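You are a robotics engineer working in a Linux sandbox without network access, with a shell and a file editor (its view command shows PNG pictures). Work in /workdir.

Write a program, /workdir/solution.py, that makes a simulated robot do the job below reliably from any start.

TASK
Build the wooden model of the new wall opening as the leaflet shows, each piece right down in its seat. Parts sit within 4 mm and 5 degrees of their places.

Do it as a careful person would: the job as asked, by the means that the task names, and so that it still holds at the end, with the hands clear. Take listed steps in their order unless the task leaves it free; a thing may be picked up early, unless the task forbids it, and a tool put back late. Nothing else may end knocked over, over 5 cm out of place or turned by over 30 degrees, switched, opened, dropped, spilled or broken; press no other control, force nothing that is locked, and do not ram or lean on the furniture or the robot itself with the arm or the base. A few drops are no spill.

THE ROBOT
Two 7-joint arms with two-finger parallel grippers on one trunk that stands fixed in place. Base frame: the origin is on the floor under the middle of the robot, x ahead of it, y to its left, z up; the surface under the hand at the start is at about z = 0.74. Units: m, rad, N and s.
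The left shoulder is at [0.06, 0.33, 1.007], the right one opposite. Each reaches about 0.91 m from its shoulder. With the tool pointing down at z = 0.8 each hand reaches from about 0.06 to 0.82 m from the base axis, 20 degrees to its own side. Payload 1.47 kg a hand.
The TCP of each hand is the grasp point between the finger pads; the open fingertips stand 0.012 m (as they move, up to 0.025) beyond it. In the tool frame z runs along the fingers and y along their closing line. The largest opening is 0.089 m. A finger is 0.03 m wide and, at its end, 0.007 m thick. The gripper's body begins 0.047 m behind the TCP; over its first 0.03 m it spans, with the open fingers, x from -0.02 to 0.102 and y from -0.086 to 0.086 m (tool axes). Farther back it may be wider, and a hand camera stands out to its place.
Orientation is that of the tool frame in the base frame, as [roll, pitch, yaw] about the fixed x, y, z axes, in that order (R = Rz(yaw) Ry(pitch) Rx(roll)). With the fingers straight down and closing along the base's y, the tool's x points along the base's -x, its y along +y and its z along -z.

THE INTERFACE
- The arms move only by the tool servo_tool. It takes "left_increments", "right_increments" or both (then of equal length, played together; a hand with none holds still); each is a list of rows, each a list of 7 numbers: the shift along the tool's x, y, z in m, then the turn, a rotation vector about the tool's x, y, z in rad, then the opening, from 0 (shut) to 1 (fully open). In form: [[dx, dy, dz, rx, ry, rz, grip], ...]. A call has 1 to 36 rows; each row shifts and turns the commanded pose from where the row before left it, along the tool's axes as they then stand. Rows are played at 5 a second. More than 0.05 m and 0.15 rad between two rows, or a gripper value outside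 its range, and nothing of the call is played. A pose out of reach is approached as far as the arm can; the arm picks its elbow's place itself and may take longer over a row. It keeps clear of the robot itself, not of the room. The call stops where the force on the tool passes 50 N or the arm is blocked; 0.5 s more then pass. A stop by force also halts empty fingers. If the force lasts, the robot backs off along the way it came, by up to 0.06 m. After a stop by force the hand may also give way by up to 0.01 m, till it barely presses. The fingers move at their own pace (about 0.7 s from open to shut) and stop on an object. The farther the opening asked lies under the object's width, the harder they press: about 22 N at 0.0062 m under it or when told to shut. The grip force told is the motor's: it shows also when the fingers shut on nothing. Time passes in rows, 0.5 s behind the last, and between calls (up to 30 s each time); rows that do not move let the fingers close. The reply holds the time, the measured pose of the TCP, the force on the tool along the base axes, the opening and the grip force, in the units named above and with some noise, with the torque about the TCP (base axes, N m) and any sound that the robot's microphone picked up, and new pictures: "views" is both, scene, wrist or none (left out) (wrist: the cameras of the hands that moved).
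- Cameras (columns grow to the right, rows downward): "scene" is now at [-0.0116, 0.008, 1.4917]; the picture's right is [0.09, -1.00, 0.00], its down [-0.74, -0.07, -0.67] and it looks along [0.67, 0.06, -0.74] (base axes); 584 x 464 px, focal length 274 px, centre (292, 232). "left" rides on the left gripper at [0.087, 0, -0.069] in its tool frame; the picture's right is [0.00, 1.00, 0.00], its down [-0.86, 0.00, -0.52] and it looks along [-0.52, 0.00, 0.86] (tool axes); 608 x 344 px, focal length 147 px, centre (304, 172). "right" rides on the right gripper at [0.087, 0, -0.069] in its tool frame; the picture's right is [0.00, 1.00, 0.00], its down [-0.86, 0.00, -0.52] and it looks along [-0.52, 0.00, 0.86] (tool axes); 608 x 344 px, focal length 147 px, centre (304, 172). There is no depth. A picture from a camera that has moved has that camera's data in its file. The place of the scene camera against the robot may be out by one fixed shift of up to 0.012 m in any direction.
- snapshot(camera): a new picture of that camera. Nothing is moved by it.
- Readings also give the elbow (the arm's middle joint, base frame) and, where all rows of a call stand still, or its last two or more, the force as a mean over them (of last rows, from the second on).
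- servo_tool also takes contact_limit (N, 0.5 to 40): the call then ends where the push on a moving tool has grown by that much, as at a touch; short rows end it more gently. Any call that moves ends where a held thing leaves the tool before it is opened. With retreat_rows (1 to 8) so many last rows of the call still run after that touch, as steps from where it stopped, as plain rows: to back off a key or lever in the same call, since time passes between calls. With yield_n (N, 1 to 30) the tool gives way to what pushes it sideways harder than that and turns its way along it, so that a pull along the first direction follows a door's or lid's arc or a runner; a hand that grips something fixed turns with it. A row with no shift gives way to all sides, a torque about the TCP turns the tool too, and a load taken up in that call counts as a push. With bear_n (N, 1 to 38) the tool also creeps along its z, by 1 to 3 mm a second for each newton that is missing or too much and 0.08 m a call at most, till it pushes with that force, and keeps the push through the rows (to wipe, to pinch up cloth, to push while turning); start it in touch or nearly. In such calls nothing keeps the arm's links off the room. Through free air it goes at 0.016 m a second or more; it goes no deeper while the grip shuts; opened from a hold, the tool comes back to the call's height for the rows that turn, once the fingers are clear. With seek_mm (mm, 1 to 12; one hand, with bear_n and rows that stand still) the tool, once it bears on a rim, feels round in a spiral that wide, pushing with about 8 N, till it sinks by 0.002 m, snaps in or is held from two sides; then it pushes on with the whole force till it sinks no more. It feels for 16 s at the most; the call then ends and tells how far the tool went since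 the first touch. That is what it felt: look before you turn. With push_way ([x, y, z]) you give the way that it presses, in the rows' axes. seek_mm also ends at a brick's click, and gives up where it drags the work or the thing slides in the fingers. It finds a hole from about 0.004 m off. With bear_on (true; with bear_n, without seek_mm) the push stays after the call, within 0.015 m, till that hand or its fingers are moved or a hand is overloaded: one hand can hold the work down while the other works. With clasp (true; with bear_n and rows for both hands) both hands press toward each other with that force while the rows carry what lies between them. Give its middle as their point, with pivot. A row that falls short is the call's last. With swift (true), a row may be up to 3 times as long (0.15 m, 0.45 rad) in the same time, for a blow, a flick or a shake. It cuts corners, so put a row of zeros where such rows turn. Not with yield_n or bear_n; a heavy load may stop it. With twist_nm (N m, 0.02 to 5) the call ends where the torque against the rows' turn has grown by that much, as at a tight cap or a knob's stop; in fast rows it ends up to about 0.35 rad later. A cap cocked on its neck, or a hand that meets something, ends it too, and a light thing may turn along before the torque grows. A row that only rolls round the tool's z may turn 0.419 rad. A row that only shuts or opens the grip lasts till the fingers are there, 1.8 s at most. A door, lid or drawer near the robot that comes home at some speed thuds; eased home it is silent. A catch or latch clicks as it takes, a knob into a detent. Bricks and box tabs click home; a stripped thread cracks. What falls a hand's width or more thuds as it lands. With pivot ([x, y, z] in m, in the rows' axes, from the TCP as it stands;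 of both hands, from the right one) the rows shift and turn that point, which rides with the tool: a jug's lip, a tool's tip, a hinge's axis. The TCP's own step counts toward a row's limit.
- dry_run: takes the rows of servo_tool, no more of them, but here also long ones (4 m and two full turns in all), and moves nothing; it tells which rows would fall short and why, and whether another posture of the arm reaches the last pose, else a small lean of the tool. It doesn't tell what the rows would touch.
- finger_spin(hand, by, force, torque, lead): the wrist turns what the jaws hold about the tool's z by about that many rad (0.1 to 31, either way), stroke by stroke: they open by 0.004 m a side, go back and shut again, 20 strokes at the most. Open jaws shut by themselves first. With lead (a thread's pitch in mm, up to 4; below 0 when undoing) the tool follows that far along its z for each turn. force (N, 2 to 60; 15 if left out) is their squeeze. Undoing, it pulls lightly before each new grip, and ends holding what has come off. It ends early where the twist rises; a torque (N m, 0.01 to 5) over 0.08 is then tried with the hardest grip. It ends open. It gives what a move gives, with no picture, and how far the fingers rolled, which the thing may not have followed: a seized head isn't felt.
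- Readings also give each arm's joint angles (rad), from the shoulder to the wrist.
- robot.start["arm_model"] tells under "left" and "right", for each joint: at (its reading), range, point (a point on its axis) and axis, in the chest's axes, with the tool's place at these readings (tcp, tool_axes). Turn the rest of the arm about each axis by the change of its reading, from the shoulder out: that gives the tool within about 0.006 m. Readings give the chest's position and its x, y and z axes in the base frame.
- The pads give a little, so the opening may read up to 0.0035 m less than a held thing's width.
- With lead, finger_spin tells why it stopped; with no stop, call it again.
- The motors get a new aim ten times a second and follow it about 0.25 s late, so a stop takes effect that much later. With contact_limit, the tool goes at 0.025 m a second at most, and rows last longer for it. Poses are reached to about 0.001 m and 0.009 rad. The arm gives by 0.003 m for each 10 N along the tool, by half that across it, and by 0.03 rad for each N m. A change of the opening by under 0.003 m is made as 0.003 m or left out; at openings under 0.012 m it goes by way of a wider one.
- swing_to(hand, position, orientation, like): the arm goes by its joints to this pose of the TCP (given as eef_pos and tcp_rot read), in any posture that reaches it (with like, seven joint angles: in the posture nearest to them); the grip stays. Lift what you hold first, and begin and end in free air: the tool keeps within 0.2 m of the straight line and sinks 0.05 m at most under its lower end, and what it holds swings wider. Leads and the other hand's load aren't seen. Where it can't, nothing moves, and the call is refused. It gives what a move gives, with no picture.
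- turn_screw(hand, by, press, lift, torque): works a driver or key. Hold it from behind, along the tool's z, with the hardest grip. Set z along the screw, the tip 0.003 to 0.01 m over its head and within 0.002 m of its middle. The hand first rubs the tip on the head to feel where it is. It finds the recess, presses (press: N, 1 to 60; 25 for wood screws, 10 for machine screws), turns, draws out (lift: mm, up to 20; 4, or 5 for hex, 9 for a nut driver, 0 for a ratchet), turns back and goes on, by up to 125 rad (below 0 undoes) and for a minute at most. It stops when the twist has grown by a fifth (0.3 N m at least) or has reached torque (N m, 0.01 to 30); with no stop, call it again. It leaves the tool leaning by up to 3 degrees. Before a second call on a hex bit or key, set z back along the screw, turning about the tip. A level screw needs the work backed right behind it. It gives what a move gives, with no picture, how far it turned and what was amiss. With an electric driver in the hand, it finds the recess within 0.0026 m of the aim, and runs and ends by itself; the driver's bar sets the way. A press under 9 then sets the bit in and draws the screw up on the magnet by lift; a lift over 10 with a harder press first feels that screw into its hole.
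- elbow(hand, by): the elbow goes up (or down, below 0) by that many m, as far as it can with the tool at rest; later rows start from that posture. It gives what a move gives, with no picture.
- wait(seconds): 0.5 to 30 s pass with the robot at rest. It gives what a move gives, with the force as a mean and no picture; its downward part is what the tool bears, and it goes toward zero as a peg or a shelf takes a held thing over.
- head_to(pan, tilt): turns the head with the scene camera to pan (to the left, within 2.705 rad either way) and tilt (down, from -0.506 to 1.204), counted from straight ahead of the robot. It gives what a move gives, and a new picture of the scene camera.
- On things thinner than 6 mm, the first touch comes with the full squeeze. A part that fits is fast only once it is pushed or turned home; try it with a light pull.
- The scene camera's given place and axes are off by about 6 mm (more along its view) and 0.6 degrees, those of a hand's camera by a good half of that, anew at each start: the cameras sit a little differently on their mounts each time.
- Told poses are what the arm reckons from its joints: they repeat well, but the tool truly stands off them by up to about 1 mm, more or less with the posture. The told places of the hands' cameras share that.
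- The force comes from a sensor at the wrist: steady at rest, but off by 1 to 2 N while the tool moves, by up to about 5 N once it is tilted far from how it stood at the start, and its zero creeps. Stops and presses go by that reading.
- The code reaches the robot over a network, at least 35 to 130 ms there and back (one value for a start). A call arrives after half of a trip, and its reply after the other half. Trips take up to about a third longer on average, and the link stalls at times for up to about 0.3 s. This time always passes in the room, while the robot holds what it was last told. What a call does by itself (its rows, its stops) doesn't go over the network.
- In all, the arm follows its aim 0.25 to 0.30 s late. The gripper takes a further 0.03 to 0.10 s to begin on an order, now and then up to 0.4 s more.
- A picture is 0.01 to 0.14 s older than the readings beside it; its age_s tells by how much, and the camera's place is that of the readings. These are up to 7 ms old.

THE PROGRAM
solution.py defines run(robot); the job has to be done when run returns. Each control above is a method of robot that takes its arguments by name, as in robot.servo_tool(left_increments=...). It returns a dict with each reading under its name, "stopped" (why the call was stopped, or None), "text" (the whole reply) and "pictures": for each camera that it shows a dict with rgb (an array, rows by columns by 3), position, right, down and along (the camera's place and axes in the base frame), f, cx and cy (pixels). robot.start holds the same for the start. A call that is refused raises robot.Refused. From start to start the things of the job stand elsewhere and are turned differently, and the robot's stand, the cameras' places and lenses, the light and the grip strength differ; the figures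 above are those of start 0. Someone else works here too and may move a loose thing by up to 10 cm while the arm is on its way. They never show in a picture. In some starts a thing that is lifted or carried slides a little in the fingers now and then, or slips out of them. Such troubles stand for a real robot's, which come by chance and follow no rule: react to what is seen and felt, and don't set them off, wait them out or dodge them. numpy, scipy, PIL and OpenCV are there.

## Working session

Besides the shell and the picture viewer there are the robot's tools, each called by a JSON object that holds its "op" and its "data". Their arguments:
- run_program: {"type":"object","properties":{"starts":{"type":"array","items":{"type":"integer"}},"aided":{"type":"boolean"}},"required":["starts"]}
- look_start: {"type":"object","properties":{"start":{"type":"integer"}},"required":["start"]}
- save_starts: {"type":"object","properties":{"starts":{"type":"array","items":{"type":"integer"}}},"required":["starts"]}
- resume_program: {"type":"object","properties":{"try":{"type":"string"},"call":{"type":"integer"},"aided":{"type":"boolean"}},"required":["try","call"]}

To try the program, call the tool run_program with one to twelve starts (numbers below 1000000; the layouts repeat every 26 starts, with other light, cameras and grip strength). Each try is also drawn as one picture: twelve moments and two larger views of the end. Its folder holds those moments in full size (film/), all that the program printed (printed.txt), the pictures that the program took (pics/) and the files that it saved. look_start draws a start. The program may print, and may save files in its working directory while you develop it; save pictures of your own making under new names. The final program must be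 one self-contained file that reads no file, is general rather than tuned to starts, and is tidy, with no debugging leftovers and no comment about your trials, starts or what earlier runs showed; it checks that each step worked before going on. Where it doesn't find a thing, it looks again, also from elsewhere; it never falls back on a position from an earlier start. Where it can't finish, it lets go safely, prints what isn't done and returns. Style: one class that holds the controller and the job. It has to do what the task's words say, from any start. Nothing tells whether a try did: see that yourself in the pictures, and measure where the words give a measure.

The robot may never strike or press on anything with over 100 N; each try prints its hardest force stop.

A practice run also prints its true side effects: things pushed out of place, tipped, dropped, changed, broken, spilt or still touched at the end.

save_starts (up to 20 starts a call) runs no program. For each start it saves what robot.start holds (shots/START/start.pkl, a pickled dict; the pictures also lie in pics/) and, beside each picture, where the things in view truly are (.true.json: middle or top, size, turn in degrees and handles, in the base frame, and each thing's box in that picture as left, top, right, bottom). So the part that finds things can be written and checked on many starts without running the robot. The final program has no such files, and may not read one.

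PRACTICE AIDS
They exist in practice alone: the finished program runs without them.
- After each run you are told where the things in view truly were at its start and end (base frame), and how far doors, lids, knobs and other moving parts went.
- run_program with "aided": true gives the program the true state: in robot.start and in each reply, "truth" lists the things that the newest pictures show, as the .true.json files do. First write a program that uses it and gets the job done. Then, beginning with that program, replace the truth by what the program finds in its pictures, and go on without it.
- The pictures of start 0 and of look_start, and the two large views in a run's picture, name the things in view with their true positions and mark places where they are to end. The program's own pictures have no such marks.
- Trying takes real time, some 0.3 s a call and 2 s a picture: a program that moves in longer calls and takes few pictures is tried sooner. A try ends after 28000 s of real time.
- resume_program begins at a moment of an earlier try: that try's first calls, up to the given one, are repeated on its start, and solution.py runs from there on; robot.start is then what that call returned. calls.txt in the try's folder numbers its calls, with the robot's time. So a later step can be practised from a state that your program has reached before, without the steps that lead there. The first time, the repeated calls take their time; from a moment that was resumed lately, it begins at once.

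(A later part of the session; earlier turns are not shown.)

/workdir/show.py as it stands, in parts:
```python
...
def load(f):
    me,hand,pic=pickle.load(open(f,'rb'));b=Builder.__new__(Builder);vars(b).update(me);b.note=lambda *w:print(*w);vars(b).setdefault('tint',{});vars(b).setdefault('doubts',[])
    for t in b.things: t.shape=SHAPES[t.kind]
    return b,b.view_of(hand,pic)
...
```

```bash
cd /workdir; cat > t39.py <<'E'
# draw the nominal outlines of the unlisted pieces (from the true base pose) on the wrist pictures that show them best
import glob,json,math,re,sys
import numpy as np
from PIL import Image, ImageDraw
src=open('t37.py').read()
ns={}; exec(src.split('for n,t in D.items')[0],ns)
D,S=ns['D'],ns['S']
from scipy.optimize import minimize_scalar
tiles=[]
for n,t in D.items():
    P=[(w[0],*map(int,w[1:])) for w in map(str.split,t.split(';'))];b=P[0]
    def err(yaw):
        c,s=math.cos(math.radians(yaw)),math.sin(math.radians(yaw));E=[]
        for k,x,y,z,a in P[1:]:
            q=np.array([c*(x-b[1])+s*(y-b[2]),-s*(x-b[1])+c*(y-b[2]),z]);E.append(min((np.linalg.norm(q-u),k,u[0]) for u in S[k]))
        return E
    yaw=minimize_scalar(lambda a:sum(e[0]**2 for e in err(a) if e[1] in 'lj'),bounds=(b[4]-.5,b[4]+.5),method='bounded').x
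    c,s=math.cos(math.radians(yaw)),math.sin(math.radians(yaw))
    W=lambda u:np.array([b[1]+c*u[0]-s*u[1],b[2]+s*u[0]+c*u[1],u[2]])/1000
    fs=sorted(glob.glob(f'runs/026_start{n}/pics/*.json'),key=lambda f:int(f.split('/')[-1].split('_')[0]))
    print(n,len(fs))
    for f in fs[-40:]:
        j=json.load(open(f)); p=np.array(j['position'])*1000
        q=np.array([c*(p[0]-b[1])+s*(p[1]-b[2]),-s*(p[0]-b[1])+c*(p[1]-b[2]),p[2]])
        if n in (105,114): print('  ',f.split('/')[-1],q.round(),np.round(j['along'],2))
E
python3 t39.py
```

```text
105 70
   161_right.json [ 169.   31. 1128.] [-0.42 -0.01 -0.91]
   163_right.json [ 226. -132.  925.] [-0.43  0.01 -0.9 ]
   169_right.json [1.000e+00 3.200e+01 1.068e+03] [-0.43 -0.01 -0.9 ]
   176_right.json [ 121.   32. 1127.] [-0.44 -0.01 -0.9 ]
   178_right.json [228. -84. 932.] [-0.34  0.01 -0.94]
   184_right.json [ -48.   24. 1076.] [-0.34 -0.   -0.94]
   192_right.json [  72.   23. 1136.] [-0.34 -0.01 -0.94]
   196_right.json [ 235.   84. 1078.] [-0.34  0.   -0.94]
   202_right.json [ 144.   22. 1087.] [-0.34 -0.01 -0.94]
   210_right.json [ 263.   23. 1136.] [-0.34 -0.01 -0.94]
   212_right.json [ 233.   11. 1090.] [-0.15  0.   -0.99]
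   218_right.json [-145.    2. 1098.] [-0.14 -0.   -0.99]
   226_right.json [ -25.    5. 1148.] [-0.14 -0.   -0.99]
   228_right.json [ -67. -145.  914.] [-0.06 -0.24 -0.97]
   233_right.json [ -62.  -49. 1103.] [ 0.01 -0.23 -0.97]
   242_right.json [ -61. -168. 1143.] [ 0.   -0.23 -0.97]
   245_left.json [-418.  -63.  913.] [-0.24  0.02 -0.97]
   250_left.json [-135.   66. 1124.] [-0.24 -0.01 -0.97]
   259_left.json [-256.   65. 1142.] [-0.24 -0.01 -0.97]
   262_right.json [-298.  -83.  926.] [-0.02 -0.04 -1.  ]
   268_right.json [ -83.   46. 1138.] [-0.04 -0.   -1.  ]
   276_right.json [  39.   48. 1154.] [-0.04  0.   -1.  ]
   281_right.json [-310. -187.  919.] [-0.1  -0.1  -0.99]
   286_right.json [ -27.   58. 1130.] [-0.15 -0.   -0.99]
   294_right.json [  94.   58. 1146.] [-0.15 -0.   -0.99]
   299_right.json [-130. -283.  912.] [-0.24  0.05 -0.97]
   304_right.json [  28.   68. 1124.] [-0.25 -0.   -0.97]
   322_right.json [ 148.   69. 1142.] [-0.25 -0.   -0.97]
   326_right.json [ -61. -298.  913.] [ 0.09 -0.22 -0.97]
   332_right.json [  79.   67. 1127.] [-0.24 -0.01 -0.97]
   339_right.json [ 203.   67. 1142.] [-0.25 -0.   -0.97]
   344_left.json [-449. -240.  905.] [-0.14 -0.3  -0.94]
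   354_left.json [-242. -226.  907.] [ 0.    0.34 -0.94]
   357_right.json [-387. -222.  906.] [ 0.   -0.34 -0.94]
   362_right.json [ 137.   77. 1118.] [-0.34 -0.01 -0.94]
   372_right.json [ 254.   77. 1136.] [-0.34 -0.01 -0.94]
   374_right.json [ -21. -155. 1176.] [ 0.01  0.   -1.  ]
   376_right.json [-171.   -3. 1176.] [ 0.01  0.01 -1.  ]
   378_right.json [1.000e+00 1.190e+02 1.176e+03] [ 0.    0.01 -1.  ]
   380_right.json [ 143.   -5. 1175.] [ 0. -0. -1.]
107 77
108 88
109 77
112 73
114 151
   562_left.json [  91.  -69. 1136.] [-0.33  0.04 -0.94]
   564_left.json [ 102.   25. 1175.] [-0. -0. -1.]
   567_right.json [  -8.  132. 1172.] [-0. -0. -1.]
   570_right.json [  11. -135. 1171.] [-0. -0. -1.]
   572_right.json [-158.   -5. 1173.] [ 0.  0. -1.]
   574_right.json [-545.  -95.  904.] [-0.    0.33 -0.94]
   579_right.json [  27.  -65. 1115.] [-0.34  0.04 -0.94]
   586_right.json [ -94.  -64. 1133.] [-0.33  0.04 -0.94]
   591_left.json [572.  92. 906.] [ 0.14 -0.3  -0.94]
   596_left.json [  80.  -68. 1116.] [-0.34  0.04 -0.94]
   614_left.json [ 200.  -73. 1135.] [-0.34  0.04 -0.94]
   618_left.json [ 263. -185.  897.] [-0.42 -0.06 -0.9 ]
   623_left.json [ 136.  -79. 1109.] [-0.43  0.05 -0.9 ]
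   654_left.json [ 253.  -77. 1129.] [-0.43  0.06 -0.9 ]
   656_left.json [  95.  135. 1175.] [-0. -0. -1.]
   658_left.json [ 278.   21. 1176.] [ 0.    0.01 -1.  ]
   660_left.json [ 136. -143. 1174.] [ 0.  0. -1.]
   662_left.json [ -44.   -4. 1174.] [-0.  0. -1.]
   664_left.json [  95.  136. 1175.] [ 0.01 -0.01 -1.  ]
   666_left.json [ 279.   21. 1174.] [ 0.01 -0.   -1.  ]
   668_left.json [ 137. -144. 1175.] [ 0.01  0.   -1.  ]
   670_left.json [ -42.   -4. 1175.] [ 0.01 -0.01 -1.  ]
   672_left.json [ 136.  -78. 1127.] [-0.42  0.03 -0.91]
   677_left.json [ 135.  -69. 1117.] [-0.34  0.04 -0.94]
   684_left.json [ 254.  -71. 1135.] [-0.34  0.05 -0.94]
   687_left.json [  95.  136. 1175.] [ 0.  0. -1.]
   689_left.json [ 279.   22. 1175.] [ 0.    0.01 -1.  ]
   691_left.json [ 136. -143. 1174.] [ 0.    0.01 -1.  ]
   693_left.json [ -42.   -3. 1174.] [ 0.  0. -1.]
   695_left.json [  94.  135. 1175.] [-0. -0. -1.]
   697_left.json [ 278.   19. 1174.] [ 0.  0. -1.]
   699_left.json [ 136. -145. 1174.] [ 0. -0. -1.]
   701_left.json [ -44.   -6. 1175.] [-0. -0. -1.]
   703_left.json [ 139.  -83. 1125.] [-0.44  0.   -0.9 ]
   708_left.json [ 133.  -70. 1116.] [-0.34  0.04 -0.94]
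   730_left.json [ 254.  -70. 1135.] [-0.33  0.04 -0.94]
   732_left.json [ -45.  129. 1175.] [ 0.   -0.01 -1.  ]
   735_left.json [ 131.   22. 1175.] [ 0.01 -0.   -1.  ]
   737_left.json [  -5. -142. 1175.] [ 0. -0. -1.]
   740_right.json [-132.   -8. 1175.] [ 0.  0. -1.]
120 68
122 78
125 95
127 82
128 87
129 85
```

```bash
cd /workdir; cat > t39.py <<'E'
import glob,json,math
import numpy as np
from PIL import Image, ImageDraw
from scipy.optimize import minimize_scalar
ns={}; exec(open('t37.py').read().split('for n,t in D.items')[0],ns)
D,S=ns['D'],ns['S']
tiles=[]
for n,t in D.items():
    P=[(w[0],*map(int,w[1:])) for w in map(str.split,t.split(';'))];b=P[0]
    def err(yaw):
        c,s=math.cos(math.radians(yaw)),math.sin(math.radians(yaw));E=[]
        for k,x,y,z,a in P[1:]:
            q=np.array([c*(x-b[1])+s*(y-b[2]),-s*(x-b[1])+c*(y-b[2]),z]);E.append(min((np.linalg.norm(q-u),k,u[0]) for u in S[k]))
        return E
    yaw=minimize_scalar(lambda a:sum(e[0]**2 for e in err(a) if e[1] in 'lj'),bounds=(b[4]-.5,b[4]+.5),method='bounded').x
    miss=[(k,u) for k in S for u in S[k] if (k,u[0]) not in [e[1:] for e in err(yaw)]]
    c,s=math.cos(math.radians(yaw)),math.sin(math.radians(yaw))
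    W=lambda u:np.array([b[1]+c*u[0]-s*u[1],b[2]+s*u[0]+c*u[1],u[2]])/1000
    fs=sorted(glob.glob(f'runs/026_start{n}/pics/*.json'),key=lambda f:int(f.split('/')[-1].split('_')[0]))[-4:]
    def loc(f):
        p=np.array(json.load(open(f))['position'])*1000
        return np.array([c*(p[0]-b[1])+s*(p[1]-b[2]),-s*(p[0]-b[1])+c*(p[1]-b[2]),p[2]])
    f=min(fs,key=lambda f:loc(f)[1]); j=json.load(open(f)); print(n,f,loc(f).round())
    # re-draw the picture as seen square from the front of the model
    import cv2
    im=np.array(Image.open(f[:-4]+'png').convert('RGB'))
    R=np.array([j['right'],j['down'],j['along']]);p=np.array(j['position'])
    al=W((0,-20,950))-p;al/=np.linalg.norm(al);rt=np.array([c,s,0.]);rt-=al*(rt@al);rt/=np.linalg.norm(rt);dn=np.cross(al,rt)
    V=np.array([rt,dn,al]);K=np.array([[j['f'],0,j['cx']-.5],[0,j['f'],j['cy']-.5],[0,0,1]]);K2=np.array([[400,0,320],[0,400,170],[0,0,1.]])
    out=cv2.warpPerspective(im,K2@V@R.T@np.linalg.inv(K),(640,380),flags=cv2.INTER_CUBIC)
    I=Image.fromarray(out);d=ImageDraw.Draw(I);d.text((5,5),f'{n} {[(k,u[0]) for k,u in miss]}',fill=(255,255,0))
    for k,u in miss:
        q=K2@V@(W(u)-p);q=q[:2]/q[2];d.ellipse([q[0]-2,q[1]-2,q[0]+2,q[1]+2],outline=(0,0,255))
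    tiles.append(I)
for k in range(2):
    Sh=Image.new('RGB',(1920,760))
    for i,I in enumerate(tiles[6*k:6*k+6]): Sh.paste(I,((i%3)*640,(i//3)*380))
    Sh.save(f'/tmp/close_{k}.png')
E
python3 t39.py
```

```text
105 runs/026_start105/pics/374_right.json [ -21. -155. 1176.]
107 runs/026_start107/pics/421_right.json [  30. -143. 1175.]
108 runs/026_start108/pics/460_right.json [ -88. -113. 1174.]
109 runs/026_start109/pics/455_right.json [ -23. -162. 1174.]
112 runs/026_start112/pics/400_right.json [ -25. -156. 1175.]
114 runs/026_start114/pics/737_left.json [  -5. -142. 1175.]
120 runs/026_start120/pics/343_left.json [  20. -158. 1174.]
122 runs/026_start122/pics/447_right.json [ -39.  -85. 1177.]
125 runs/026_start125/pics/448_right.json [ -17. -156. 1174.]
127 runs/026_start127/pics/497_right.json [  80. -117. 1173.]
128 runs/026_start128/pics/564_left.json [ 1.000e+00 -1.360e+02  1.174e+03]
129 runs/026_start129/pics/448_left.json [  35.  -87. 1174.]
```

View /tmp/close_0.png

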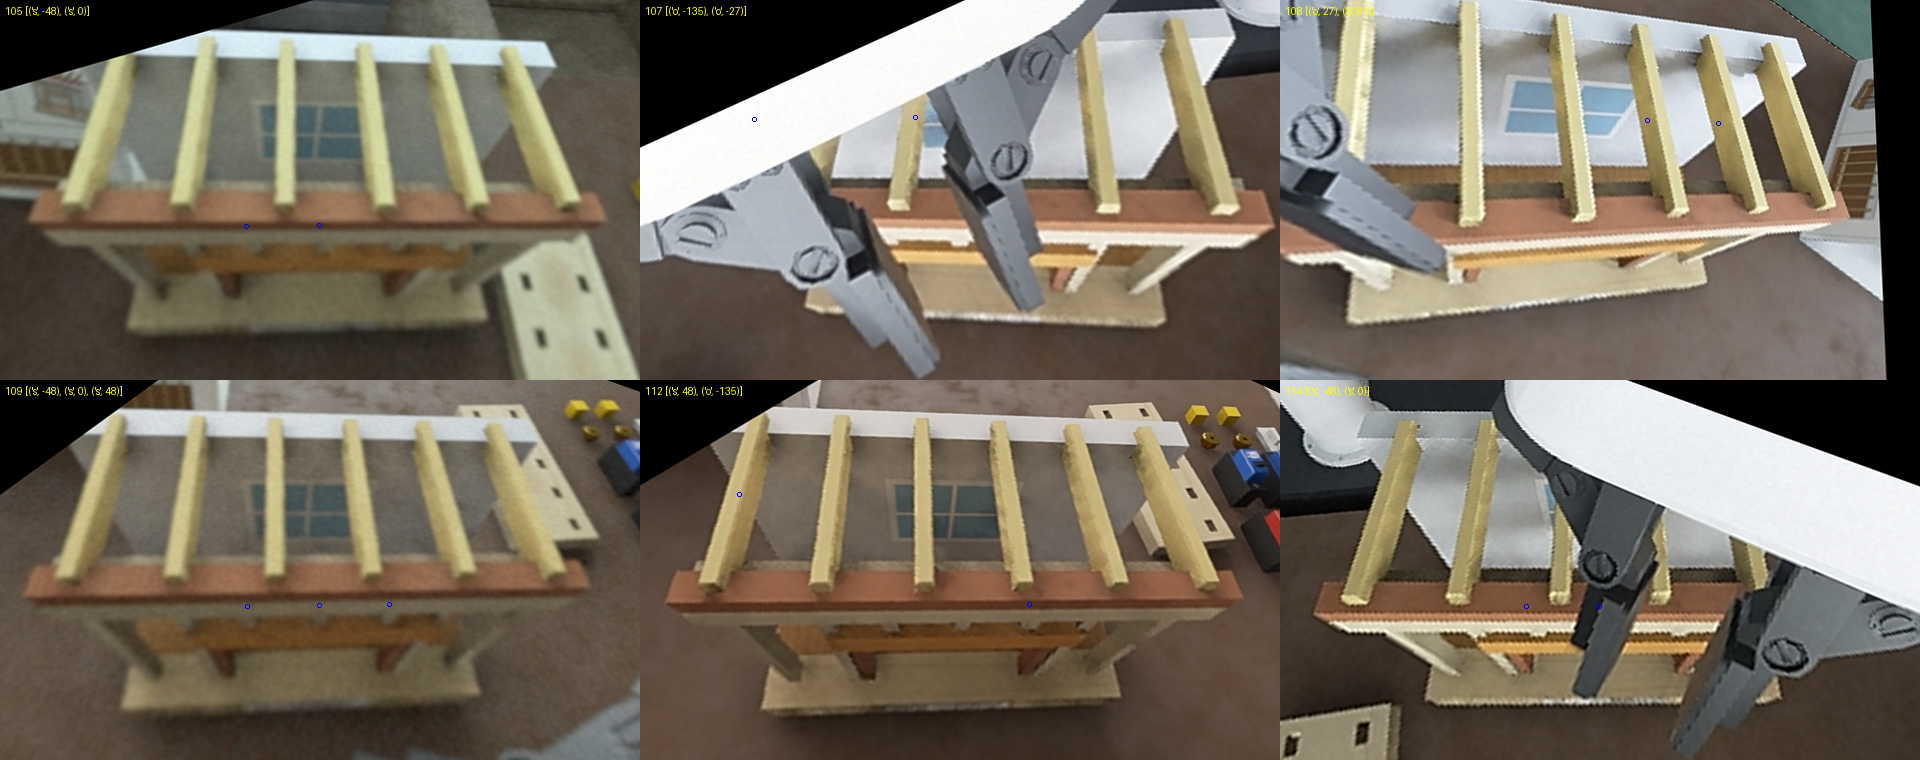

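View /tmp/close_1.png

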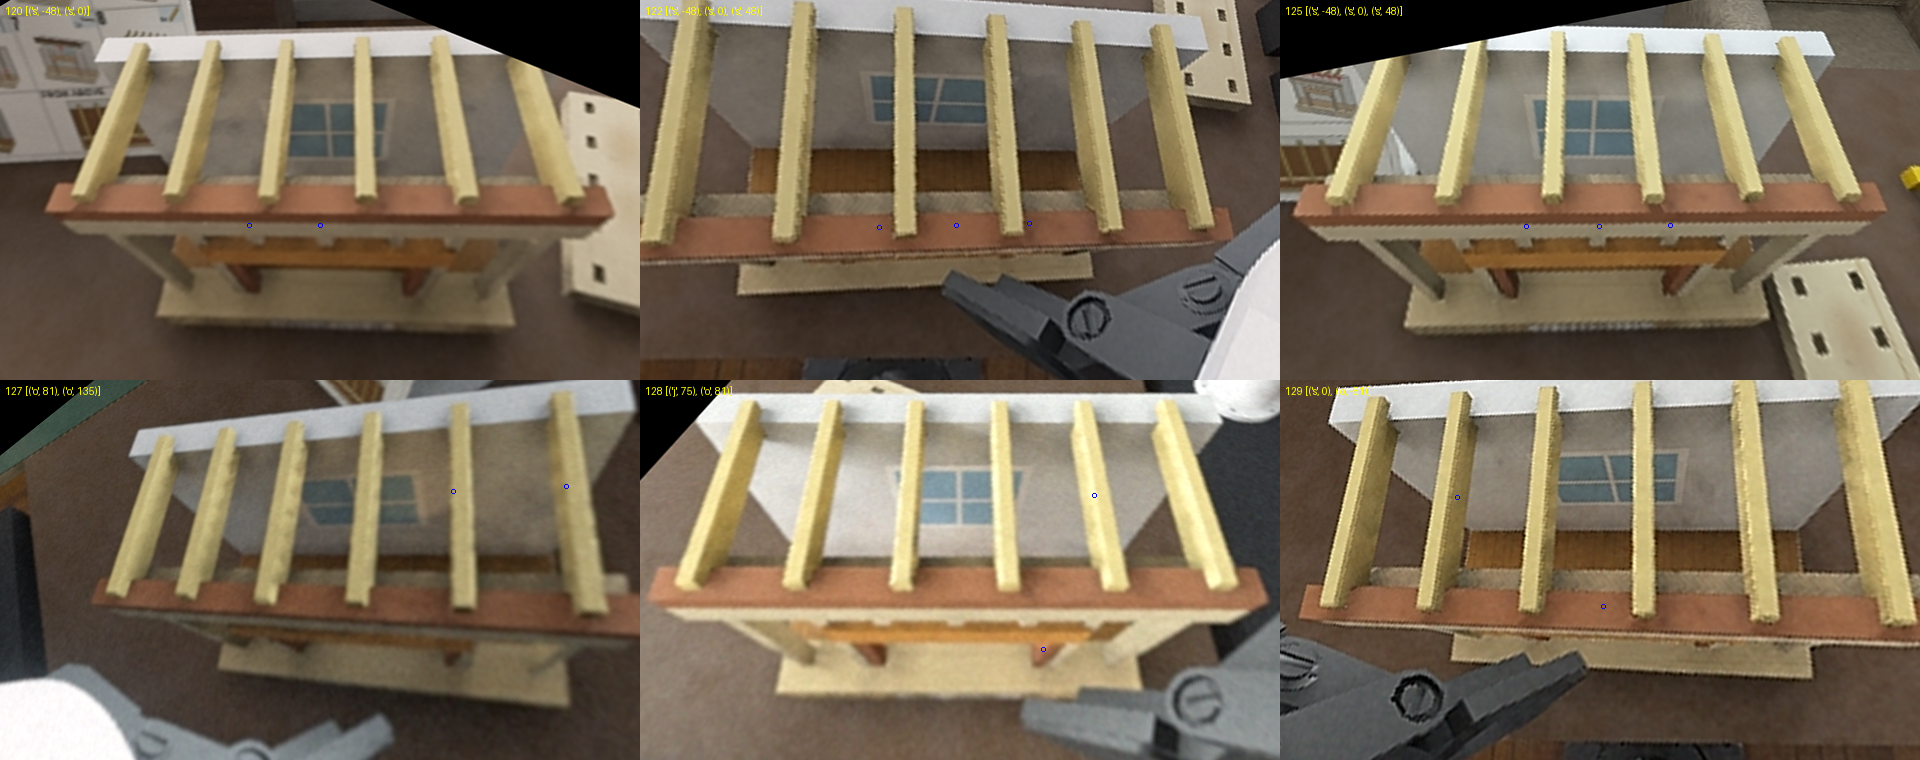

